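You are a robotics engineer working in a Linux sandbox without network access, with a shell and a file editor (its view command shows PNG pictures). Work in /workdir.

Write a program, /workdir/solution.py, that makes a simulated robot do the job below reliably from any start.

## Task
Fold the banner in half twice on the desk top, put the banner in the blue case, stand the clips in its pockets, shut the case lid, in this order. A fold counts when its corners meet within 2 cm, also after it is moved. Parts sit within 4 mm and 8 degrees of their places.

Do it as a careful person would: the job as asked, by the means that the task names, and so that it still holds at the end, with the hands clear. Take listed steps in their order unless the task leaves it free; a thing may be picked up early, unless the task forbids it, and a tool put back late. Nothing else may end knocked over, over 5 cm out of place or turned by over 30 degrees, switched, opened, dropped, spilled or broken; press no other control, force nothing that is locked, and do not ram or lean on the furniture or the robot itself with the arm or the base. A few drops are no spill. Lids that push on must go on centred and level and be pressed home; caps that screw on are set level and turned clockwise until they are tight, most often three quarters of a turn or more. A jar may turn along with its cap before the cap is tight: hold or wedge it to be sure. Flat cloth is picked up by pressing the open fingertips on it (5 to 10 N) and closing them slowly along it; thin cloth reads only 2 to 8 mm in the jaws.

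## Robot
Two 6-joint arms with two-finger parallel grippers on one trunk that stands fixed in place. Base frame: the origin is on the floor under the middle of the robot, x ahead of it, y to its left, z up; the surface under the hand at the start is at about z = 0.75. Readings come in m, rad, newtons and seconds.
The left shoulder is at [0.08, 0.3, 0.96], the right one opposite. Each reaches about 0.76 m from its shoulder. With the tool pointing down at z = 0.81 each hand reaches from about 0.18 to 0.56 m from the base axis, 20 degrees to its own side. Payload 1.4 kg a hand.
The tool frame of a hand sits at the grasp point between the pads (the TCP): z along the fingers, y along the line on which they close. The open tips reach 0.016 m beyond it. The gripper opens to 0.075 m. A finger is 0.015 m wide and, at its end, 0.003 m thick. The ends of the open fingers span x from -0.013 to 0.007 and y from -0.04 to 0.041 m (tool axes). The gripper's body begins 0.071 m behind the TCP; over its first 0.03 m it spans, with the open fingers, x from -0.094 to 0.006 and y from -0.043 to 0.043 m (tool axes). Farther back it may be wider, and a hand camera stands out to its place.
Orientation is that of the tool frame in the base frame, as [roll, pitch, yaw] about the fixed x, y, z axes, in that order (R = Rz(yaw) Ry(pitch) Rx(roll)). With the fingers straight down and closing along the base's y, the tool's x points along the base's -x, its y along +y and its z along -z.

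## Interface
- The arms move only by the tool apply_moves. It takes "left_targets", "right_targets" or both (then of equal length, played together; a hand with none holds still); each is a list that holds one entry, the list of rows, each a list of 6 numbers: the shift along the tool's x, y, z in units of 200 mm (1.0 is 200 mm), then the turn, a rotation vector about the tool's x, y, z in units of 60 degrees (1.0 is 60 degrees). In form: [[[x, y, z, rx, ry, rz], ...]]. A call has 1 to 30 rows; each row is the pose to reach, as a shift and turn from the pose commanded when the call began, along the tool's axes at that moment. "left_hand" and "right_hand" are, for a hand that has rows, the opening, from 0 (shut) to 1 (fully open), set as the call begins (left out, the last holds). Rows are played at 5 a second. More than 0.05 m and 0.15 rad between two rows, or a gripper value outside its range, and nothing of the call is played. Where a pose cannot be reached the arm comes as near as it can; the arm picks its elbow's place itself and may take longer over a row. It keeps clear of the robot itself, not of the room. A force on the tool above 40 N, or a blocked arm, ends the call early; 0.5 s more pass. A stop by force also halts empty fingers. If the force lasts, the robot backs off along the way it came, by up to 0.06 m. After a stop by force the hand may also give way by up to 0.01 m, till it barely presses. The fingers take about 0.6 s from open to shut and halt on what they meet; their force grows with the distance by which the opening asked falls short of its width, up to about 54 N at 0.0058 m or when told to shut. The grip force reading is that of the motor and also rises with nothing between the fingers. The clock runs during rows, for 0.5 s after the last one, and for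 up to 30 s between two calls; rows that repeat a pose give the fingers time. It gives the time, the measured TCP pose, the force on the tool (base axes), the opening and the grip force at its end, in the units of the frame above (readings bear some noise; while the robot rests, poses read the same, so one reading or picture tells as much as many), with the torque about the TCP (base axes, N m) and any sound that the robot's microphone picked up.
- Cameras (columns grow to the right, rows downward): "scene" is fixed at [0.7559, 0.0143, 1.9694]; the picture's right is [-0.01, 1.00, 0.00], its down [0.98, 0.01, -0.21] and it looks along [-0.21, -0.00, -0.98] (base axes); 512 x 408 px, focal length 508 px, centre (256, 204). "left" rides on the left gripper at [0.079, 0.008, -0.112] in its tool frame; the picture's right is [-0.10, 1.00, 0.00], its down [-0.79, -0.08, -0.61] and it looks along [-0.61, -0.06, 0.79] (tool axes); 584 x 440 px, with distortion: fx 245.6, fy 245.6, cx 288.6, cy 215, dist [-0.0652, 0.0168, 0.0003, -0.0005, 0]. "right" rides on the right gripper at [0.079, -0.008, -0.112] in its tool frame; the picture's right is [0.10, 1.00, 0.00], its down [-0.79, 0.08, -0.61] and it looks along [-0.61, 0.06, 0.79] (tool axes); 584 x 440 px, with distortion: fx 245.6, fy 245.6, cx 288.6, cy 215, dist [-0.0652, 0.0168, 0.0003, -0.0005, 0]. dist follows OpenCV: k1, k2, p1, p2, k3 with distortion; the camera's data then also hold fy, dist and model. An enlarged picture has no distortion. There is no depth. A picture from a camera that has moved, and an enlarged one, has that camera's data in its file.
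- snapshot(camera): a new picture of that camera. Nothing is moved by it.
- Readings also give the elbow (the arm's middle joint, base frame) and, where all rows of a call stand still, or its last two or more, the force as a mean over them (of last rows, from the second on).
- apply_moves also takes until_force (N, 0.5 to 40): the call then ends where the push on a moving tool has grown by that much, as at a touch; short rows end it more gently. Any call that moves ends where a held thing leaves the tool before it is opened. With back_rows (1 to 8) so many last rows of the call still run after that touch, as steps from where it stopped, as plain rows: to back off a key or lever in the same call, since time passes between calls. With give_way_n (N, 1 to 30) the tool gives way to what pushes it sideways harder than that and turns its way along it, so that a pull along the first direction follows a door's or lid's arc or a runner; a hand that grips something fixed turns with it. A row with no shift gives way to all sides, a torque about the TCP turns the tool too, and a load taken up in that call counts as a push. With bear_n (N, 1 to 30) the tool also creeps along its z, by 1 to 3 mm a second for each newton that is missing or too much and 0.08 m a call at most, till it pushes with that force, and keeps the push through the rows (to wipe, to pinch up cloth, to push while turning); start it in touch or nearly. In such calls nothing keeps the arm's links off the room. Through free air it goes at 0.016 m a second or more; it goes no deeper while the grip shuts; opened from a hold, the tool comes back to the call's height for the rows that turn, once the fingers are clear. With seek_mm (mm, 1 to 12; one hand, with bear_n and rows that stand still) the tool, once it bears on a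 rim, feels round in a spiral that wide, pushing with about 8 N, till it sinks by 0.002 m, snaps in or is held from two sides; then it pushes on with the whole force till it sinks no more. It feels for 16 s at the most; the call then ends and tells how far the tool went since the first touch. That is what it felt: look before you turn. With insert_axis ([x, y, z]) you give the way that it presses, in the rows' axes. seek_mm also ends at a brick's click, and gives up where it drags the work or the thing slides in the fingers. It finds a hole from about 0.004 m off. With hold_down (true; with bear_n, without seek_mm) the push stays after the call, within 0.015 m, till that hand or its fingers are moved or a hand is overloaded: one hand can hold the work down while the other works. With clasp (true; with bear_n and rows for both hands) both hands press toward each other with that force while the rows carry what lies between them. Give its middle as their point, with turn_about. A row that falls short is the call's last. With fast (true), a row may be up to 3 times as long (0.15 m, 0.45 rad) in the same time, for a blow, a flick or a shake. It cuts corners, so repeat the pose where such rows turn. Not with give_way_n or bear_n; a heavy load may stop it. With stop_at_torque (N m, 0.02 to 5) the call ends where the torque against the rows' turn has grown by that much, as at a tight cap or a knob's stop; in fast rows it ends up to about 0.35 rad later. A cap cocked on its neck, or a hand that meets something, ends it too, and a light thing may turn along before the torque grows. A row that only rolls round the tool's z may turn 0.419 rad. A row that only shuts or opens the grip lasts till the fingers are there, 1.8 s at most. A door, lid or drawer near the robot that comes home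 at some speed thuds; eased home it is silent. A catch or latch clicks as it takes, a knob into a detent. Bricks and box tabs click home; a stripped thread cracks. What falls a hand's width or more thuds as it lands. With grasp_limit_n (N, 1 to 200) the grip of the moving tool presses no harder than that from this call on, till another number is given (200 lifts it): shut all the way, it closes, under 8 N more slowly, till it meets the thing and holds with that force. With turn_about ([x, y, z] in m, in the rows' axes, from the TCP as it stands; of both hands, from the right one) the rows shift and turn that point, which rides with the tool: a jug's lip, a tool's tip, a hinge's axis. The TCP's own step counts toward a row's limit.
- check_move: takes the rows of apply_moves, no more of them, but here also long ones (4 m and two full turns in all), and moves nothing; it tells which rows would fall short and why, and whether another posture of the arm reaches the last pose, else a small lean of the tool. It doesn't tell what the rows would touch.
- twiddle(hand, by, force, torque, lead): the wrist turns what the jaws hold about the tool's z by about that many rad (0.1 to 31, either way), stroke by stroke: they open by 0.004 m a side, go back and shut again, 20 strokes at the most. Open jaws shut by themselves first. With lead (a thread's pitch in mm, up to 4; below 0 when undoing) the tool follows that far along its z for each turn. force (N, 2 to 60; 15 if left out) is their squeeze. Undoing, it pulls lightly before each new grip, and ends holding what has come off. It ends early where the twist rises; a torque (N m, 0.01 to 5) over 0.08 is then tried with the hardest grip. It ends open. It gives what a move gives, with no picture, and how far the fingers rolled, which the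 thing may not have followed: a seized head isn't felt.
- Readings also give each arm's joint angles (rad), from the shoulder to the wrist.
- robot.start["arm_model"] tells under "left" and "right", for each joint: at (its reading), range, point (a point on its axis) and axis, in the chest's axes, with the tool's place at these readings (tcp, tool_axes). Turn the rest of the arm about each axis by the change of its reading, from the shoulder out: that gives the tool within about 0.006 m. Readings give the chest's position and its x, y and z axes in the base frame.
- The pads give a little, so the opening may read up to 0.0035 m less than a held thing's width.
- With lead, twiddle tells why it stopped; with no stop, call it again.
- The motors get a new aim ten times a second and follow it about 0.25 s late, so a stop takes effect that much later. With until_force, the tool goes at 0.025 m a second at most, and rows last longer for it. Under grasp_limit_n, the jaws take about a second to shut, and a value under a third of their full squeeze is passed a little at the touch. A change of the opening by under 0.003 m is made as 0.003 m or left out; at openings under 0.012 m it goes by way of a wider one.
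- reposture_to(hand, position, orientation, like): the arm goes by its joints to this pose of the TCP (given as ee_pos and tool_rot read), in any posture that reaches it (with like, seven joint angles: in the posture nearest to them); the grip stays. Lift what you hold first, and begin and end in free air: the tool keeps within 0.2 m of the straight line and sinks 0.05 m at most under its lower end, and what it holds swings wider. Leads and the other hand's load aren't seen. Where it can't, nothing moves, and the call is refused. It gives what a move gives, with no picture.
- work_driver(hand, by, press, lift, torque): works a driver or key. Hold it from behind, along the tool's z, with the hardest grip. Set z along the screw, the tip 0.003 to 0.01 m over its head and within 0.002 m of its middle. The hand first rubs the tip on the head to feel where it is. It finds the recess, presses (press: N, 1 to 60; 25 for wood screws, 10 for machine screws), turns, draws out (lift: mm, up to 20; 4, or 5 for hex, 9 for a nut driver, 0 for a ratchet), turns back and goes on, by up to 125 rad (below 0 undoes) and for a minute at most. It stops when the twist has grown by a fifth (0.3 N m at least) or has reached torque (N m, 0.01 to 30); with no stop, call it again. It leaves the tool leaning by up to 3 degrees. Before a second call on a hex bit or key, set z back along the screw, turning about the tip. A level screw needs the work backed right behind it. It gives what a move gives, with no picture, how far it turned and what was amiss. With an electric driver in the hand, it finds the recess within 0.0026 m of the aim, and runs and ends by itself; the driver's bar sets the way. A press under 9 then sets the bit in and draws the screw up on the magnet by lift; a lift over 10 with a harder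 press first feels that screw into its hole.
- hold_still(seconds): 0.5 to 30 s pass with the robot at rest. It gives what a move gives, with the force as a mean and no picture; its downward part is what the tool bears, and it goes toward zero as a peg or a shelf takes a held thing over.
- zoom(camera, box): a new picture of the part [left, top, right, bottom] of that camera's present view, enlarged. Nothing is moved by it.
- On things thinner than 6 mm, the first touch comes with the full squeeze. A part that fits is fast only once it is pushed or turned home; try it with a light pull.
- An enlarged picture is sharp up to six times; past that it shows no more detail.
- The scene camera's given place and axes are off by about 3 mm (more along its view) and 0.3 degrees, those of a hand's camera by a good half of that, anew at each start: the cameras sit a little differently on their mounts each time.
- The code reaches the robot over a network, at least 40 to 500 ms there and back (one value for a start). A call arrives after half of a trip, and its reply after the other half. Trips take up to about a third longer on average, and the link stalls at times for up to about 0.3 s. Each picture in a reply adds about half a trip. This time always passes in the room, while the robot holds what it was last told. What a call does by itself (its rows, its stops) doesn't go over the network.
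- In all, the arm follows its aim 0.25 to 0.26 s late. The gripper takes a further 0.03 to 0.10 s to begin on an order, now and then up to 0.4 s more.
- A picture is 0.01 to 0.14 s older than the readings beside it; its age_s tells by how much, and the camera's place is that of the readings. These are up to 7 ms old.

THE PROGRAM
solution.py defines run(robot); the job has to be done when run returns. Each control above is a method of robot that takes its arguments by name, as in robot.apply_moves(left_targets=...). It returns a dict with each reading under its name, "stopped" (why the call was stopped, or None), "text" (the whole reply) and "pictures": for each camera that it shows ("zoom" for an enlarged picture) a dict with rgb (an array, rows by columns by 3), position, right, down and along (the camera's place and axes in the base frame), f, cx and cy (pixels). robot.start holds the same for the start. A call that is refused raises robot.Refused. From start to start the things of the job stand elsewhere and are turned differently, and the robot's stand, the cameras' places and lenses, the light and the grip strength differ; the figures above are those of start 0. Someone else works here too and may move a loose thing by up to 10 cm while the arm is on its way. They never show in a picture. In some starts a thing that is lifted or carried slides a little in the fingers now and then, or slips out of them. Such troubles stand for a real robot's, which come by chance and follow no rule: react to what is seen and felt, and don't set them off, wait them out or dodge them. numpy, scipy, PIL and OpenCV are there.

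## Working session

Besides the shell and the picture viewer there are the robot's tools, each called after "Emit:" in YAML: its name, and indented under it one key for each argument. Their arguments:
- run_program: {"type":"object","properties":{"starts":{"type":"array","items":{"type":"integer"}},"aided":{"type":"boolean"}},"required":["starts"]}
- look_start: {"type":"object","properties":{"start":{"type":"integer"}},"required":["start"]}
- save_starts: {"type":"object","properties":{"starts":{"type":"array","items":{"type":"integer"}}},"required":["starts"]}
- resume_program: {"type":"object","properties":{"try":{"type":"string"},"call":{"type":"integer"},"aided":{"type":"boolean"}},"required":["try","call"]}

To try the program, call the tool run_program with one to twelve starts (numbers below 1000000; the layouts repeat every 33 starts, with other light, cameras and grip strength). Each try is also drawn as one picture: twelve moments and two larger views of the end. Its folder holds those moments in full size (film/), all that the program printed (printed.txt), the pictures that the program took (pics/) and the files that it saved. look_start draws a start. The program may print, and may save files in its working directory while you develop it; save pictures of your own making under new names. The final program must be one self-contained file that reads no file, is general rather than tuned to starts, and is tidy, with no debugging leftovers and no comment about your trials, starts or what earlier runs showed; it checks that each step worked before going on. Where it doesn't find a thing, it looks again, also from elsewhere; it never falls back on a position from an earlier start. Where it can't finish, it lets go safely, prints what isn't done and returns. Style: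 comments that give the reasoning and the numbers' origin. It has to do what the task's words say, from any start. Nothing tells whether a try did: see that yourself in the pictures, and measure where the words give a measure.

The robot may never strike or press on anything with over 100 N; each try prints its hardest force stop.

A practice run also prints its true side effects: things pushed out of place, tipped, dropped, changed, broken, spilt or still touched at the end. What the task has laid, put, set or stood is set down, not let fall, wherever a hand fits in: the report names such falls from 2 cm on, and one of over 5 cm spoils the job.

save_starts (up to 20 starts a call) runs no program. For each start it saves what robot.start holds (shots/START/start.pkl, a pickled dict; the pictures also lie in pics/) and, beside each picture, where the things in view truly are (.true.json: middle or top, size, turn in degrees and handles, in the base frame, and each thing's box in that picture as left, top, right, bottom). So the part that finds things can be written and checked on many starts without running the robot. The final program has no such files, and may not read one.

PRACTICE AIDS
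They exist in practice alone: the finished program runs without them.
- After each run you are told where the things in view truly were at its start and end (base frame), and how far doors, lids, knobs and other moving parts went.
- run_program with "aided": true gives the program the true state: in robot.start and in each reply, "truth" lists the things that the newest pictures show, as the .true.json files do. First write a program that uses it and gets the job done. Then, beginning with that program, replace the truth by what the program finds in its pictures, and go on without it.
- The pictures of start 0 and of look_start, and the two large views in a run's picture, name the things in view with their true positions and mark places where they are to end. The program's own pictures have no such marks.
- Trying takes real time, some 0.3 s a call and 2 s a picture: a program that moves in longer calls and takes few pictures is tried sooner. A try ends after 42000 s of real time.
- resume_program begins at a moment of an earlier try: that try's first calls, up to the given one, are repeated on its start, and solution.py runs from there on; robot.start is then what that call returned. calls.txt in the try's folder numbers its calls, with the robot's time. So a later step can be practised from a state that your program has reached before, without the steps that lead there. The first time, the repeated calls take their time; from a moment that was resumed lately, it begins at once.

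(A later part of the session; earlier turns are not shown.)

```bash
cd /workdir; cat src/55_spread.py
```

```text
# ---------------------------------------------------------------------------------------------
# Spreading the banner out
# ---------------------------------------------------------------------------------------------

DIAGONAL = np.hypot(LONG, SHORT)
GRIP_INSET = 0.02  # a pinched corner is held about this far in
DROPS = {LONG: SHORT - GRIP_INSET, DIAGONAL: LONG * SHORT / DIAGONAL}
APEX_ASIDE = (LONG**2 - SHORT**2) / (2 * DIAGONAL)  # of the free corners from the diagonal's middle
PLEAT_HEIGHT = 0.017  # of the cloth that stands between the fingers
HEM = 0.042  # a pleat this far behind a corner leaves the corner itself free
PATIENCE = 1800  # seconds after which the banner is given up; spreading and folding it once take about 400
BEAM_X, BEAM_HEIGHT = 0.163, 0.125  # the front of the beam that carries the arms, and how far over the desk a hand clears it


def length_held(span):
    """Which of the banner's lengths is taken to lie between hands that have it taut this far apart."""
    return DIAGONAL if span > LONG - 0.01 else LONG


class Spreader(ClothHands):
    """Opens the heap out: by a corner, then by the diagonal, then by a long side.

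    Each time the banner is hung and laid down again, the part that hung lowest trails behind, smooth and easy to take.
    """

    def __init__(self, arms, eyes):
        super().__init__(arms, eyes)
        self.tried = []

    def draw_heap_from(self, place, view):
        """Pinch the heap from above near a place, lift that part and set it down farther off along the desk."""
        inward, way = unit(view.middle - place), [0, np.sign(view.middle[1] - place[1]), 0]
        choices = self.pinch_choices("left", Tip.side(place + 0.045 * inward, inward), ON_TIP)
        log('DRAW HEAP', mm(place), len(choices))
        if choices and self.pinch(choices[0]):
            point, axes = choices[0].pose(0, shut=1)
            self.arms.go("left", *((point + np.multiply(way, off) + [0, 0, rise], axes) for off, rise in ((0.01, 0.07), (0.1, 0.07), (0.1, 0.025))))
        self.let_go()

    def take_any(self, view):
        """Pinch the tip that is most like a corner. Returns the hand that holds it, or None."""
        def unlikeness(tip):
            return tip.angle - 5 * norm(tip.place - view.middle)

        tips = sorted(view.tips, key=unlikeness)[:4] + [view.tip_toward([-1, side]) for side in (-1, 0, 1)]
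        choices = [choice for tip, hand in product(tips, HANDS) for choice in self.pinch_choices(hand, tip, ON_HEAP)[:1]]
        # A tip that has been tried in vain gives way to another.
        pinch = min(choices, default=None, key=lambda choice: unlikeness(choice.tip) + 0.3 * choice.cost + 0.3 * (choice.hand == "right")
                    + sum(norm(choice.tip.place - place) < 0.03 for place in self.tried))
        if pinch is None:
            raise Trouble("the banner is out of reach")
        self.tried.append(pinch.tip.place)
        return pinch.hand if self.pinch(pinch) else None

    def take_upper(self, view):
        """Pinch the folded banner from above, till the fingers have its upper layer alone. Returns the hand, or None.

        Taken at a tip, it would be held by all layers and stay folded however it hangs.
        """
        room = ndimage.distance_transform_edt(view.mask)
        places, tried = view.chart.points[room > 0.7 * room.max()][::10, :2], [view.middle]
        for thickest in (TWO_LAYERS, TWO_LAYERS, FULL_GAP):
            tried.append(max(places, key=lambda place: min(norm(place - other) for other in tried)))
            # The first fold's crease lies on the far side; a finger that slid away from it would draw the lower layer along.
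            tip = Tip.side(tried[-1] - [ON_TIP / 2, 0], heading(0))
            pinch = min((choice for hand in HANDS for choice in self.pinch_choices(hand, tip, ON_TIP)[:1]),
                        key=lambda choice: choice.cost + 0.3 * (choice.hand == "right"), default=None)
            if pinch and self.pinch(pinch) and self.arms.gap(pinch.hand) < thickest:
                return pinch.hand
            self.let_go()
        return None

    def take_trailing(self, hand, expected, most_unlike):
        """Pinch the corner that trails about there, while the other hand keeps its hold. Returns whether that worked."""
        other = self.arms.aim[OTHER[hand]]

        def unlikeness(tip):
            return 10 * norm(tip.place - expected.place) + abs(wrap(bearing(tip.inward) - bearing(expected.inward))) + max(tip.angle - 1.7, 0)

        def tip_in(view):
            dbg_view(view, self)
            tips = view.tips + [view.tip_toward(-expected.inward)] if view.found else []
            return min((tip for tip in tips if view.seen[tip.index] and unlikeness(tip) < most_unlike), key=unlikeness, default=None)

        self.park([hand])
        tip = tip_in(self.eyes.banner())
        if tip is None:
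            # The arm that holds may hide it from the scene camera.
            above = at(np.maximum(expected.place - [0.03, 0], [0.29, -1]), 0.2)
            hovers = [upright(hand, above, outward(hand, above) + twist) for twist in (0, 0.4, -0.4, 0.8, -0.8)]
            hover = max(hovers, key=lambda pose: round(min(between_arms({hand: pose, OTHER[hand]: other}), 2 * ARM_ROOM), 2))
            if not self.travel({hand: hover}, {hand: FULL_GAP}, 0.12, wait=2):
                tip = tip_in(self.eyes.banner_near(hand, expected.place, LAYER, 0.22))
        if tip is None:
            return False
        log('trailing', hand[0], 'exp', mm(expected.place), 'off', mm(tip.place - expected.place), 'from holder', mm(norm(tip.place - other[0][:2])), round(unlikeness(tip), 1))
        choices = [choice for choice in self.pinch_choices(hand, tip, ON_TIP)[:40] if all(
            between_arms({hand: choice.pose(rise), OTHER[hand]: other}) > ARM_ROOM for rise in (0, 0.1))]
        return bool(choices) and self.pinch(choices[0])

    def take_tail(self, holder):
        """Hung by any point, the banner's lowest point is a corner: lay that down sideways for the other hand to take."""
        arms, way = self.arms, np.array([0.0, SIDE[holder]])
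        # Clear of the case, and where one hand can hold it high and the other reach it.
        beside = self.case.place[1]
        y = max(beside + 0.19, -0.13) if holder == "left" else np.clip(beside + 0.4, 0.03, 0.22)
        place = np.array([max(self.edge + 0.12, 0.36), y])

        def station(point, height, lean=0.0):
            # Leaning the way it goes, the hand leaves room over the tail.
            axes = turn(np.append(across(way), 0) * lean) @ tool(outward(holder, point))
            return fingertips_at(holder, at(point, height), axes)

        midway = (fingertips(arms.aim[holder])[:2] + place + 0.1 * way) / 2
        if arms.go(holder, station(midway, 0.3), station(place, 0.53), speed=0.3, wait=2):
            return False
        if not self.shake({holder: np.append(SWING * way, -0.03)}):
            return False
        dbg_hung(self, 'single', holder)
        path = [station(place + along * way, height, lean) for along, height, lean in ((0.1, 0.42, 0), (0.26, 0.28, 0.3), (0.38, 0.2, 0.6))]
        if arms.go(holder, *path, speed=0.3) or not self.holds(holder):
            return False
        return self.take_trailing(OTHER[holder], Tip.square(place + 0.04 * way, way), 3.2)

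    @property
    def overhang(self):
        """How far before the desk's edge the banner is let down."""
        return min((self.edge - BEAM_X) * 0.6, 0.05)

    def hanging_lane(self):
        """Where the banner can hang and be shaken clear of the case and of the robot."""
        return Lane([max(self.edge + 0.07, 0.31), max(self.case.place[1] + 0.39, 0.0)], 0.0)

    def stretch(self, grasp):
        """Lift the banner with both hands and draw it taut. Returns the grasp as it is then, or None."""
        lane, height = self.hanging_lane(), grasp.drop + 0.06
        if not self.hang(grasp, lane, -HANG_BACK, height):
            return None
        # The arms are soft: where the hands no longer follow, the cloth is taut.
        while grasp.span < DIAGONAL and grasp.span - self.span() < 0.022:
            grasp = grasp.spanning(grasp.span + 0.025)
            if not self.carry([grasp.poses(lane, -HANG_BACK, height)], 0.1):
                return None
        log('taut', mm(self.span() - 0.008)); dbg_hung(self, 'taut')
        return grasp.spanning(self.span() - 0.008)

    def stretch_corners(self, span):
        """The same for hands that hold a corner each and start this far apart."""
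        aim = self.arms.aim
        slant = self.hands_lane().slant
        # Hands that point nearly along their arms take least room; a twisted grip does no harm at this stage.
        yaws = {hand: outward(hand, point) + wrap(yaw_of(axes) - outward(hand, point)) for hand, (point, axes) in aim.items()}
        axes = {hand: tool(np.clip(yaws[hand] - slant + 0.4 * SIDE[hand], -0.7, 0.7) - 0.4 * SIDE[hand]) for hand in HANDS}
        grasp = self.stretch(Grasp(axes, {hand: SIDE[hand] * span / 2 for hand in HANDS}, DROPS[LONG]))
        return grasp and Grasp(axes, grasp.lefts, DROPS[length_held(grasp.span)])

    def leave_to(self, holder):
        """The other hand lets go of the hanging banner."""
        self.arms.grip({OTHER[holder]: 0.05})
        self.park([OTHER[holder]])

    def take_diagonal(self, holder):
        """Each hand in turn takes the lowest corner, till the two hold opposite ones. Returns the grasp, or None."""
        # Good holds on the diagonal measured 0.46 to 0.49 m; in the end a worse one will do.
        for least in (0.45, 0.44, 0.41, 0.0):
            grasp = self.take_tail(holder) and self.stretch_corners(0.33)
            if not grasp or grasp.span > least:
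                return grasp
            holder = OTHER[holder]
            self.leave_to(holder)

    @lru_cache(None)
    def ease_when_flat(self, x, y, ahead):
        """What it costs to take the banner this far behind its near edge, which is laid to (x, y) or comes to lie a little beyond."""
        lanes = Lane([x, y], 0.0), Lane([x + 0.02, y + 0.01], 0.07)
        return np.mean([pinching_cost(self.best_pair([lane.sides(ahead, LONG)], ON_FLAT, PLEAT)) for lane in lanes])

    def plan_lay(self, grasp, next_pinches):
        """The best lane in which to lay the banner down, away from the robot, to be pinched next at these depths."""
        widths = (LONG, LONG) if length_held(grasp.span) == LONG else (0, grasp.span)
        lane, cost = self.best_lane(grasp, self.lanes(widths, grasp.drop, [0.0], (0.035, 0.06, 0.085)), lambda lane: [(lane, grasp.drop, 0.012)],
                                    lambda lane: sum(self.ease_when_flat(*lane.origin, ahead) for ahead in next_pinches))
        log('lane', mm(lane.origin), round(lane.slant, 2), 'cost', round(cost, 1))
        return lane

    def lay(self, grasp, next_pinches):
        """Shake the banner and lay it down. Returns the lane, or None.

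        Its lower edge goes down between the robot and the desk and is drawn up over the desk's edge,
        which opens corners that are bent under.
        """
        lane, drop = self.plan_lay(grasp, next_pinches), grasp.drop
        aloft = Lane([self.hanging_lane().origin[0], lane.origin[1]], 0.0)
        if not (self.carry([grasp.poses(aloft, -HANG_BACK, drop + 0.07)]) and self.shake_out(aloft)):
            return None
        dbg_hung(self, 'shaken')
        brink = self.edge - lane.origin[0]
        gap = brink - self.overhang
        stations = [(gap, drop - 0.08), (brink + 0.05, drop - 0.11), (0.6 * drop, 0.07), (drop - 0.035, 0.03), (drop, 0.012)]
        laid = (self.carry([grasp.poses(lane, gap, drop + 0.04)], 0.12, wait=5)
                and self.carry([grasp.poses(lane, *station) for station in stations], [0.12, 0.12, 0.15, 0.12, 0.08]))
        return lane if laid else None

    def upper_corner(self, lane):
        """For the banner laid down by its diagonal: the hand on whose side the upper layer's free corner lies, and about where.

        Only one face is printed, with a stripe along each short side, so just one of the two layers shows a stripe:
        the upper one if the middle, where they overlap, shows print too.
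        """
        view = self.eyes.banner()
        if view.found:
            lane = Lane(lane.point(lane.local(view.line - lane.origin)[:, 0].min()), lane.slant)
        striped = max(HANDS, key=lambda hand: view.printed(lane, (0, 0.1), sorted([0.02 * SIDE[hand], 0.25 * SIDE[hand]])))
        # The middle's share of print measured over 0.16 on the front and under 0.02 on the back.
        hand = striped if view.printed(lane, (0.13, 0.3), (-0.08, 0.08)) > 0.07 else OTHER[striped]
        dbg_view(view, self); log('upper', hand, 'striped', striped, round(view.printed(lane, (0.13, 0.3), (-0.08, 0.08)), 2))
        return hand, Tip.square(lane.point(0.015, SIDE[hand] * APEX_ASIDE), lane.ahead)

    def open_out(self, holder):
        """Lift what a hand has pinched and lay it down by a long side. A hand that took the lower layer's corner would twist it."""
        grasp = holder and self.take_diagonal(holder)
        for _ in range(3):
            by_side = grasp and length_held(grasp.span) == LONG
            lane = grasp and self.lay(grasp, [HEM] if by_side else [])
            if not lane:
                break
            if by_side:
                self.release(dict.fromkeys(HANDS, 0.6 * lane.ahead), 0.05)
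                break
            taker, corner = self.upper_corner(lane)
            self.release({taker: 0.6 * lane.ahead}, 0.05)
            grasp = self.take_trailing(taker, corner, 2.4) and self.stretch_corners(0.27)
            if grasp and grasp.span < SHORT + 0.01:
                self.leave_to(OTHER[taker])
                grasp = self.take_diagonal(OTHER[taker])
        self.let_go()

    def turn_over(self, pinches):
        """Lay the banner down anew by the pleats behind its near corners, so that its far edge trails and is drawn flat.

        A pinched corner stays creased; these are only turned up in a hem, which falls open when it next hangs.
        """
        grasp = self.stretch(Grasp.of(pinches, SHORT - HEM - PLEAT_HEIGHT))
        lane = grasp and self.lay(grasp, [HEM, SHORT / 2])
        if lane:
            self.release(dict.fromkeys(HANDS, lane.ahead), 0.04)
        self.let_go()
        return bool(lane)

    def measure(self, slant=0.0):
        """The banner as a sheet, from a picture that it fills."""
        line = self.look().line
        low, high = line.min(0) - 0.03, line.max(0) + 0.03
        return Sheet(BannerView(self.eyes.desk(low, high), low, high), slant)

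    @staticmethod
    def is_open(sheet):
        """Whether the banner lies in one layer but for its edges, with a long side toward the robot."""
        return (sheet.view.area > 0.55 * LONG * SHORT and -0.06 < sheet.width - LONG < 0.02
                and all(55 < np.degrees(corner.angle) < 130 for corner in sheet.near))

    @staticmethod
    def is_smooth(sheet, most_lack):
        """Whether its near edge has its whole length and two whole corners."""
        return sheet.width > LONG - 0.012 and all(corner.lack < most_lack and 80 < np.degrees(corner.angle) < 103 for corner in sheet.near)

    def unfold(self):
        """If the banner lies as a strip, take its upper layer by two pleats and turn it over. Returns whether that was done."""
        strip = self.measure()
        is_strip = abs(strip.width - LONG) < 0.07 and np.abs(strip.depths - SHORT / 2).max() < 0.04
        # The fingers keep off the sides, where the lower layer may stick out.
        tips = [Tip.side(tip.place + 0.01 * tip.inward, tip.inward) for tip in strip.on_sides(HEM)] if is_strip else []
        pinches = tips and self.best_pair([tips], ON_FLAT, PLEAT)
        log('UNFOLD', bool(pinches))
        if not pinches:
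            return False
        for p in pinches:
            # The far finger stays where it is: it would draw the lower layer along by the crease.
            p.sweep = 0.65 * ON_FLAT * strip.ahead
        self.pleat(pinches)
        holders = [hand for hand in HANDS if PINCHED < self.arms.gap(hand) < TWO_LAYERS]
        if len(holders) == 2:
            return self.turn_over(pinches)
        if holders:
            self.leave_to(holders[0])
            self.open_out(holders[0])
        self.let_go()
        return False

    def spread(self, make_room, folded):
        """Returns the sheet once both long edges in turn have lain smooth toward the robot.

        A corner that is turned in on top outlasts all turns, but the first fold draws it over the desk's edge.
        So after three turns a smooth near edge will do.
        """
        turns, smooth, self.tried = 0, folded and self.unfold(), []
        while self.arms.state["time"] < PATIENCE:
            make_room(self.draw_heap_from)
            sheet = self.measure(); dbg_sheet(self, sheet)
            # Blur takes up to 5 mm off a whole corner; one that is turned in lacks 11 mm or more.
            was_smooth, smooth = smooth, self.is_open(sheet) and self.is_smooth(sheet, 0.007 + 0.001 * turns)
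            # A deeper hem would reach the middle, where the fingers pinch next.
            if smooth and (was_smooth or turns > 2) and sheet.depths.min() > SHORT - HEM - 0.02:
                return sheet
            pinches = turns < 6 and self.is_open(sheet) and self.best_pair([sheet.on_sides(HEM)], ON_FLAT, PLEAT)
            log('ROUND', 'turn' if pinches else 'diagonal', smooth if pinches else folded)
            if pinches:
                turned = self.pleat(pinches) and self.turn_over(pinches)
                turns, smooth, folded = turns + 1, smooth and turned, False
                self.let_go()
            else:
                self.open_out((self.take_upper if folded else self.take_any)(self.look()))
                # Should it not lie open now, the other way of taking it up is tried.
                turns, smooth, folded = 0, False, not folded
        raise Trouble("the banner would not lie or fold neatly")
```

```bash
cd /workdir; cat src/60_fold.py src/65_stow.py
```

```text
# ---------------------------------------------------------------------------------------------
# Folding
# ---------------------------------------------------------------------------------------------

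OVERDRAW = 0.03  # the folded banner is drawn on by this much while it is laid down, which pulls it straight
CREASE, OPEN_SIDE = 0, 1  # the strip's far and near edge
# For the pleats there: how far inside the edge the fingers' middle keeps, and their opening and stroke on flat cloth.
# At the crease they have to take both layers and not the upper one alone; at the open side they stand clear of a broad hump.
CROSS_PLEATS = {CREASE: (0.009, ON_FLAT, GATHERED), OPEN_SIDE: (0.018, 0.068, 0.034)}
RIDGE_OPENING = 0.04  # allows for the errors of camera and arm
RIDGE_INSETS = {"left": 0.012, "right": 0.018}  # of the hands' places from the ridge's ends
SLIDING_GAP = 0.018  # loose round the packet's crease, yet too narrow for it to fall over
LEANS = np.arange(0, 0.76, 0.15)
# Of the 2 cm by which corners may lie apart, so much may show after the first fold and after both.
STRIP_APART, PACKET_APART = 0.01, 0.016


class Astride:
    """A way for a hand to stand astride a ridge of the cloth, this far along the ridge's lane.

    Two hands on one ridge are so near each other that they have to tilt apart along it and to lean to their own sides.
    """

    def __init__(self, hand, ridge, ahead, opening, tilt, lean):
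        self.hand, self.ridge, self.ahead, self.opening, self.tilt, self.lean = hand, ridge, ahead, opening, tilt, lean
        self.axes = yawed(ridge.slant) @ turn([-SIDE[hand] * lean, 0, 0]) @ tool(0, tilt)
        # Where the right hand leans, its higher finger may pass over the inner layer.
        self.cost = (8 if hand == "right" else 1) * lean + 0.4 * abs(tilt)
        self.floor, self.height = 0.0, NIP_HEIGHT  # of the flat cloth as this hand feels it, and of the fingertips

    def leaning(self, more):
        return Astride(self.hand, self.ridge, self.ahead, self.opening, self.tilt, self.lean + more)

    def pose(self, height, shut=0.0, back=0.0):
        """The pose with the lowest corner of the fingertips this far above the desk, once they have shut by that share."""
        corner = (1 - shut) * self.opening / 2 * abs(self.axes[2, 1]) + 0.007 * abs(self.axes[2, 0])
        return at(self.ridge.point(self.ahead - back), height + corner) - TIP * self.axes[:, 2], self.axes


class Folder(Spreader):
    """Each fold: pinch a pleat at both ends of its line and lift it, so that the halves hang down alike, then lay them down.

    The corners are never gripped: they hang free and trail side by side.
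    """

    def drawing_up(self, grasp, lane):
        """Stations that let the hanging halves down before the desk's edge, draw them up over it and round into a lane.

        Set down on the desk's top instead, the lower half's edge would often be tucked under.
        """
        drop, inside = grasp.drop, np.sign(lane.slant) * (grasp.span / 2 + PLEAT_INSET)
        pivot = lane.point(-OVERDRAW, inside)
        slants = np.linspace(0, lane.slant, 1 + int(np.ceil(abs(lane.slant) / 0.3)))
        arc = [Lane(pivot - inside * across(heading(slant)), slant) for slant in slants]
        brink = self.edge - arc[0].origin[0]
        # Where the gap before the desk is narrow, the hands lean away from the robot's beam and stay above it.
        lean = 10 * max(0.0, BEAM_X + 0.045 - self.edge + self.overhang)
        over = [(brink - self.overhang, drop + 0.04, lean), (brink - self.overhang, max(drop - 0.04, BEAM_HEIGHT if lean else 0), lean),
                (brink - 0.3 * self.overhang, drop - 0.04, lean), (brink + 0.3 * drop, drop - 0.045)]
        # The heights follow the curve in which a dragged cloth hangs.
        down = [(0.82 * drop - OVERDRAW / 2, 0.42 * drop), (drop - 0.012, 0.025), (drop, 0.012)]
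        return ([(arc[0], *station) for station in over] + [(way, 0.58 * drop, 0.68 * drop) for way in arc]
                + [(lane, *station) for station in down])

    def best_fold_lane(self, grasp, lanes, onward, least=np.inf):
        def hardest(lane):
            stations = self.drawing_up(grasp, lane)
            return stations[-1], stations[-3], stations[-4]

        return self.best_lane(grasp, lanes, hardest, onward, least)

    def lay_folded(self, grasp, lane):
        """Lift the pleat that both hands hold and lay the halves down in the lane. Returns whether they held on."""
        arms, stations = self.arms, self.drawing_up(grasp, lane)
        # Up on the spot at first, so that neither half is rolled over on the desk.
        spot = self.hands_lane()
        if not (self.hang(grasp, Lane(spot.origin, 0.3 * spot.slant), 0, 0.8 * grasp.drop, 0.12)
                and self.hang(grasp, *stations[0][:3]) and self.carry([arms.aim], wait=5)):
            return False
        dbg_halves(self, 'still', stations[0][0])
        return self.carry([grasp.poses(*station) for station in stations[1:]], 0.1)

    def fold_once(self, sheet):
        """Long side onto long side. Returns the strip if the corners meet, else None."""
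        best, least = None, np.inf
        lanes = self.lanes((LONG, LONG), SHORT / 2, [0.0], (0.035, 0.06, 0.09, 0.12))
        for pinches in islice(self.pairs(sheet.on_sides(SHORT / 2), ON_FLAT, PLEAT), 8):
            grasp = Grasp.of(pinches, SHORT / 2 - PLEAT_HEIGHT)
            lane, cost = self.best_fold_lane(grasp, lanes, self.ease_of_folding_again, least - pinching_cost(pinches))
            if lane:
                best, least = (pinches, grasp, lane), cost + pinching_cost(pinches)
        log('plan', best and ([(mm(p.tip.place), round(np.degrees(p.yaw)), p.tilt) for p in best[0]], mm(best[2].origin)), round(least, 1))
        if best is None:
            return None
        pinches, grasp, lane = best
        laid = self.pleat(pinches) and self.lay_folded(grasp, lane)
        if laid:
            dbg_halves(self, 'down', lane)
            self.release(dict.fromkeys(HANDS, lane.ahead), 0.04)
        self.let_go()
        strip = laid and self.measure()
        dbg_fold(self, 1, strip, LONG, SHORT / 2, STRIP_APART)
        return strip if strip and strip.is_neat(LONG, SHORT / 2, STRIP_APART) else None

    def ways_astride(self, hand, ridge, ahead, opening, tilts, leans):
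        """Those that the arm can make, best first."""
        def is_possible(pose):
            return (joint_room(hand, *pose) > 0.08 and off_trunk(hand, pose) > TRUNK_ROOM and off_desk(hand, pose) > 0.008
                    and self.case.clearance(hand, pose, walls=False) > 0.03)

        ways = [Astride(hand, ridge, ahead, opening, tilt, lean) for tilt, lean in product(tilts, leans)]
        return sorted((way for way in ways if is_possible(way.pose(NIP_HEIGHT, 1)) and is_possible(way.pose(0.035))), key=lambda way: way.cost)

    def cross_pleat(self, middle, depth, edge, gathered=0.0):
        """The left hand's best pinch at an edge of a strip with this midline, where so much is gathered already; or None."""
        inset, opening, stroke = CROSS_PLEATS[edge]
        gathered = np.clip(gathered, 0, stroke - 0.004)
        tip = middle.ends(depth)[edge]
        tip.place = tip.place + (inset - PLEAT_INSET) * tip.inward
        pinch = next((p for p in self.pinch_choices("left", tip, opening - gathered, MIDDLE) if abs(p.yaw) < 1), None)
        if pinch:
            pinch.stroke = stroke - gathered
        return pinch

    def ridge_grips(self, ridge, depth):
        """The right and the left hand's best ways to take the two ends of a ridge, or None."""
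        rights = [(right, arm_spheres("right", right.pose(NIP_HEIGHT, 1)))
                  for right in self.ways_astride("right", ridge, RIDGE_INSETS["right"], RIDGE_OPENING, LEANS, LEANS[:5])]
        lefts = [(left, [arm_spheres("left", left.pose(*stage)) for stage in ((NIP_HEIGHT, 1), (0.03, 0), (0.09, 0))])
                 for left in self.ways_astride("left", ridge, depth - RIDGE_INSETS["left"], RIDGE_OPENING, (-0.3, -0.15, 0, 0.15), LEANS)]
        pairs = [(right, left) for (right, holding), (left, coming) in product(rights, lefts)
                 if all(between_spheres(holding, stage) > ARM_ROOM for stage in coming)]
        return min(pairs, key=pinching_cost, default=None)

    @lru_cache(None)
    def ease_of_folding_again(self, lane):
        """What it costs to raise a ridge and to take it, where the strip comes to lie within a centimetre of a lane."""
        costs = []
        for off in (-0.01, 0.01):
            middle = Lane(lane.origin + off, 0.0)
            pleats = [self.cross_pleat(middle, SHORT / 2, edge) for edge in CROSS_PLEATS]
            grips = all(pleats) and self.ridge_grips(middle, SHORT / 2)
            costs.append(pinching_cost(grips and (*pleats, *grips)))
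        return np.mean(costs)

    def raise_ridge(self, strip, widths):
        """Raise a ridge of both layers right across a strip that had these widths. Returns the strip as it is then, or None.

        A pleat at the crease draws the halves in, which leaves a hump of both layers at the open side, half as large.
        A second pleat there makes that steep. Pushed together without fingers beside it, it would get a flat top.
        """
        for edge in (CREASE, OPEN_SIDE):
            pleat = self.cross_pleat(*strip.midline(), edge, (widths - strip.widths())[edge])
            held = pleat and self.pleat([pleat])
            if held:
                self.release({"left": np.zeros(2)}, 0.04)
            self.let_go()
            strip = held and self.measure()
            dbg_ridge(self, edge, strip, widths)
            if not strip:
                return None
        # The outline shows whether the lower layer has come along, and whether the ridge is a double one.
        gathered = widths - strip.widths()
        return strip if gathered[OPEN_SIDE] > 0.025 and gathered.max() < 0.054 else None

    def flatten(self):
        """Draw a ridge out again by sliding the strip's ends apart. Returns the strip if its corners still meet, else None."""
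        strip = self.measure()
        tips = [Tip.side(tip.place + 0.03 * tip.inward, tip.inward) for tip in strip.on_sides(0.065)]
        presses = self.best_pair([tips], FULL_GAP, PLEAT)
        if presses and self.hover(presses) and not self.press(presses):
            # The soft arms lag by half of this while the fingers slide.
            self.arms.follow({p.hand: [p.pose(-p.depth, p.shift + 0.05 * SIDE[p.hand] * strip.left)] for p in presses}, 0.05, wait=2)
        strip = self.measure()
        dbg_fold(self, 1, strip, LONG, SHORT / 2, STRIP_APART); log('FLATTENED', mm(strip.widths()), mm(strip.apart(LONG, SHORT / 2)))
        return strip if strip.apart(LONG, SHORT / 2) < PACKET_APART and strip.widths().min() > LONG - 0.025 else None

    def take_ridge(self, astride):
        """Shut the fingers on the ridge just above the flat cloth: pressing, they would slide the upper layer over the lower."""
        arms, hand = self.arms, astride.hand
        if self.travel({hand: astride.pose(0.035)}, {hand: astride.opening}, 0.11, wait=1):
            return False
        arms.settle([hand], 0.003, 2)
        dbg_hover(self, hand); log('   hover', hand[0], mm(arms.pose(hand)[0] - arms.aim[hand][0]))
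        # The desk is felt for, as the hand's height is known to no better than a centimetre.
        for height in np.arange(0.014, -0.03, -0.005):
            if arms.go(hand, astride.pose(height), speed=0.1):
                return False
            lag = arms.pose(hand)[0][2] - arms.aim[hand][0][2]
            if lag > 0.007:
                break
        astride.floor, astride.height = height + lag, height + lag + NIP_HEIGHT
        return self.shut_on(astride)

    def shut_on(self, astride):
        """Returns whether the fingers have the ridge between them."""
        arms, hand = self.arms, astride.hand
        for _ in range(2):
            arms.go(hand, astride.pose(astride.height), gap=astride.opening, speed=0.05)
            arms.settle([hand], 0.0015, 3)
            dbg_hover(self, hand); log('   risen', mm(astride.height), mm(arms.pose(hand)[0] - arms.aim[hand][0]))
            for shut in np.linspace(0, 1, 1 + int(np.ceil(astride.opening / 0.021)))[1:]:
                arms.play({hand: [astride.pose(astride.height, shut)]}, {hand: (1 - shut) * astride.opening}, wait=int(shut == 1),
                          grasp_limit_n=30, despite=(LOST,))
                if shut < 1:
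                    arms.settle([hand], 0.0025, 2)
            dbg_hover(self, hand); log('   shut', mm(arms.pose(hand)[0] - arms.aim[hand][0]), arms.gap(hand), dbg_light(self, [hand]))
            if self.holds(hand, PINCHED):
                return arms.gap(hand) < WEDGED
            dbg_keel(self, 'miss', astride.ridge)
            astride.height -= 0.004
        return False

    def crease_grip(self, grasp, lane):
        """The right hand's best way to stand astride the middle of the packet's crease, tilted to pass the lid; or None."""
        crease = Lane(lane.point(grasp.drop, grasp.lefts["right"] - RIDGE_INSETS["right"]), lane.slant + np.pi / 2)
        return next(iter(self.ways_astride("right", crease, SHORT / 4, SLIDING_GAP, LEANS[3:], LEANS[:4])), None)

    def ease_of_stowing(self, grasp, lane):
        """What it costs to take the packet by its crease and to steer it into the case, where it lies in a lane."""
        grip = self.crease_grip(grasp, lane)
        aside = lane.point(grasp.drop)[0] - self.case.place[0] - BAY_X
        return grip.cost + 2 * abs(lane.slant + np.pi / 2) + 5 * abs(aside) if grip else np.inf

    def slide_along(self, grip, lane):
        """Let go of the packet, the right hand staying astride its crease and moving to the middle. Returns whether it got there.

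        The crease then still stands upright and can be taken with all its layers. Once it has fallen over, any pinch shifts them.
        """
        arms = self.arms
        self.release({"left": lane.ahead}, 0.04)
        self.park(["left"])
        start = grip.pose(grip.height, back=grip.ahead - RIDGE_INSETS["right"])
        if arms.go("right", start, speed=0.06) or arms.grip({"right": SLIDING_GAP}, wait=2, despite=(LOST,)):
            return False
        dbg_hover(self, 'right'); dbg_spread(self, 'opened', lane)
        return not arms.go("right", grip.pose(grip.height), speed=0.04, wait=2)

    def lies_square(self, lane):
        """Whether the packet's trailing end, which the hand leaves in view, is little wider than one layer."""
        low, high = lane.origin - 0.17, lane.origin + 0.17
        view = BannerView(self.eyes.desk(low, high), low, high)
        if not view.found:
            return False
        aheads = view.line @ lane.ahead
        end = view.line[aheads < aheads.min() + 0.08]
        width = min(np.ptp(end @ across(heading(lane.slant + off))) for off in np.arange(-0.2, 0.21, 0.02))
        dbg_view(view, self); dbg_spread(self, 'FOLD2 ' + mm(width), lane)
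        return width < SHORT / 2 + PACKET_APART

    def lay_packet(self, right, left):
        """Lay the strip down folded by the ridge that the hands hold. Returns the right hand's stance at the crease, or None."""
        tilt = max(right.tilt, 0.45)
        axes = {"left": tool(np.pi / 2, min(left.tilt, tilt - 0.75)), "right": tool(np.pi / 2, tilt)}
        grasp = Grasp(axes, dict.fromkeys(HANDS, 0.0), LONG / 2 - PLEAT_HEIGHT).spanning(left.ahead - right.ahead)
        lanes = self.lanes((SHORT / 2, SHORT / 2), LONG / 2, np.arange(-1.5, -0.5, 0.15), (0.04, 0.07, 0.1))
        lane, cost = self.best_fold_lane(grasp, lanes, lambda lane: self.ease_of_stowing(grasp, lane))
        log('plan', mm(right.ridge.point(right.ahead)), [(round(float(k.tilt), 2), round(float(k.lean), 2)) for k in (left, right)], lane and (mm(lane.origin), round(float(lane.slant), 2)), round(cost, 1))
        if lane and self.lay_folded(grasp, lane):
            dbg_halves(self, 'down', lane)
            grip = self.crease_grip(grasp, lane)
            grip.height = right.floor + NIP_HEIGHT - LAYER / 2
            if self.slide_along(grip, lane) and self.lies_square(lane):
                return grip
        self.let_go()
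        return None

    def fold_again(self, strip):
        """One end of the strip onto the other. If the corners meet, returns the right hand's stance at the crease, else None.

        From above, the fingers would catch only the upper layer at the open side. So the pleat is begun at the crease,
        where the layers are one, and stands right across before the hands take it.
        """
        widths = strip.widths()
        for _ in range(3):
            ridged = self.raise_ridge(strip, widths)
            grips = ridged and self.ridge_grips(*ridged.midline())
            # The robot may reckon the left elbow nearer to the right wrist than it is, and hold it back.
            if grips and self.take_ridge(grips[0]) and any(map(self.take_ridge, (grips[1], grips[1].leaning(0.2)))):
                return self.lay_packet(*grips)
            self.let_go()
            strip = self.flatten()
            if not strip:
                break
        return None
# ---------------------------------------------------------------------------------------------
# Putting the banner in the case
# ---------------------------------------------------------------------------------------------

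STOW_HEIGHT = 0.108
TAIL = 0.18  # how much of the packet trails behind the fingers
TAIL_Y = 0.097  # where the packet's corners come to lie: it is 0.21 m long, in a case of 0.25 m


class Stower(Folder):
    """Takes the packet by the middle of its crease, all layers together, and draws it into the case."""

    def way_in(self, grip):
        """Poses that draw the packet over the wall and down to the floor.

        The hand stays high till the tail has dropped off the rim: lower, the tail would stand up against the wall and flip over.
        It keeps the tilt of its grip, as a tilt would steer the cloth aside.
        """
        case = self.case
        axes = yawed(case.yaw) @ turn([0.2, 0, 0]) @ tool(0, grip.tilt)
        start, rest = case.local(fingertips(grip.pose(0)))[1], TAIL_Y - TAIL
        stations = [(max(start - 0.06, 0.18), 0.075), (0.14, STOW_HEIGHT), (CASE_INSIDE - 0.92 * TAIL, STOW_HEIGHT),
                    (rest + 0.01, 0.06), (rest, 0.028), (rest, CASE_FLOOR + 0.012)]
        return [(case.point([BAY_X, y, height]) - TIP * axes[:, 2], axes) for y, height in stations]

    def draw_in(self, grip):
        if not self.eyes.check_case(self.case):
            self.eyes.find_case(self.eyes.scene())
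        grip.height -= 0.003
        # If need be the outer layer will do, as the inner one lies within it all the way.
        self.shut_on(grip)
        if self.holds("right") and not self.arms.go("right", *self.way_in(grip), speed=[0.1] * 2 + [0.06] * 4) and self.holds("right"):
            dbg_hover(self, 'right'); dbg_spread(self, 'inside', Lane(self.case.place, 0))
            self.release({"right": -0.4 * across(heading(self.case.yaw))}, 0.04)

    def look_at_case(self, *heights):
        """The banner in the case and beside it as if it lay at each of these heights, with its outline in the case's frame."""
        self.park()
        self.locate_case()
        low, high = self.case.place - 0.16, self.case.place + [0.16, 0.28]
        camera = self.eyes.desk(low, high)
        views = [BannerView(camera, low, high, height) for height in heights]
        return [(view, (view.line - self.case.place) @ yawed(self.case.yaw)[:2, :2]) for view in views]

    def is_stowed(self):
        """Whether the banner lies within the rim and clear of the pockets, with its layers still on one another."""
        (view, outline), (_, at_rim) = self.look_at_case(CASE_FLOOR + LAYER, CASE_RIM)
        dbg_view(view, self)
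        if not view.found:
            return False
        packet = Sheet(view, self.case.yaw - np.pi / 2)
        # When there is no time for another attempt, a doubtful fold is better than none.
        most_apart = PACKET_APART if self.arms.state["time"] < PATIENCE - 200 else 2 * PACKET_APART
        log('STOWED x', mm([outline[:, 0].min(), outline[:, 0].max()]), 'y', mm([outline[:, 1].min(), outline[:, 1].max()]), 'rim', mm(np.abs(at_rim).max(0)))
        dbg_fold(self, 3, packet, SHORT / 2, LONG / 2, most_apart); dbg_stowed(self)
        return (outline[:, 0].min() > DIVIDER_X[0] - 0.006 and np.abs(at_rim).max() < CASE_HALF + 0.004
                and packet.is_neat(SHORT / 2, LONG / 2, most_apart))

    def take_out(self):
        """Lift the banner back onto the desk if any of it is in the case. Returns whether it was."""
        for attempt in range(4):
            [(view, outline)] = self.look_at_case(CASE_FLOOR + LAYER)
            if np.abs(outline).max(1).min(initial=1) > CASE_HALF + 0.01:
                return attempt > 0
            # The hand fits in the middle of the bay, and beside the case.
            x, y, _ = np.moveaxis(self.case.local(view.chart.points), -1, 0)
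            free = (abs(x - 0.015) < 0.05) & (abs(y) < 0.06) | (abs(x) < 0.08) & (y > CASE_HALF + 0.07)
            depth = ndimage.distance_transform_edt(view.mask) * free
            place, ahead = view.chart.points[np.unravel_index(depth.argmax(), depth.shape)][:2], heading(self.case.yaw)
            tip = Tip.side(place - PLEAT_INSET * ahead, ahead)
            if depth.max() > 0 and self.pinch(Pinch("right", tip, self.case.yaw, 0.3, ON_TIP)):
                # High enough for the banner to hang clear of the walls, should it fall open.
                self.arms.go("right", *(upright("right", at(place + [-0.05, aside], 0.45), self.case.yaw) for aside in (0, 0.3)))
            self.let_go()
        raise Trouble("the banner lies badly in the case and would not come out")

    def stow(self, grip):
        """Returns whether the packet is in the case. If it is not, the banner is on the desk."""
        self.draw_in(grip)
        if not self.holds("right") and self.is_stowed():
            return True
        self.let_go()
        self.take_out()
        return False

    def pack(self, make_room):
        """Spread, fold twice and stow. Whichever of these goes wrong, the banner is spread out anew."""
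        folded = False
        while True:
            sheet = self.spread(make_room, folded)
            self.locate_case()
            strip = self.fold_once(sheet)
            grip = strip and self.fold_again(strip)
            if grip and self.stow(grip):
                return
            folded = not grip
```

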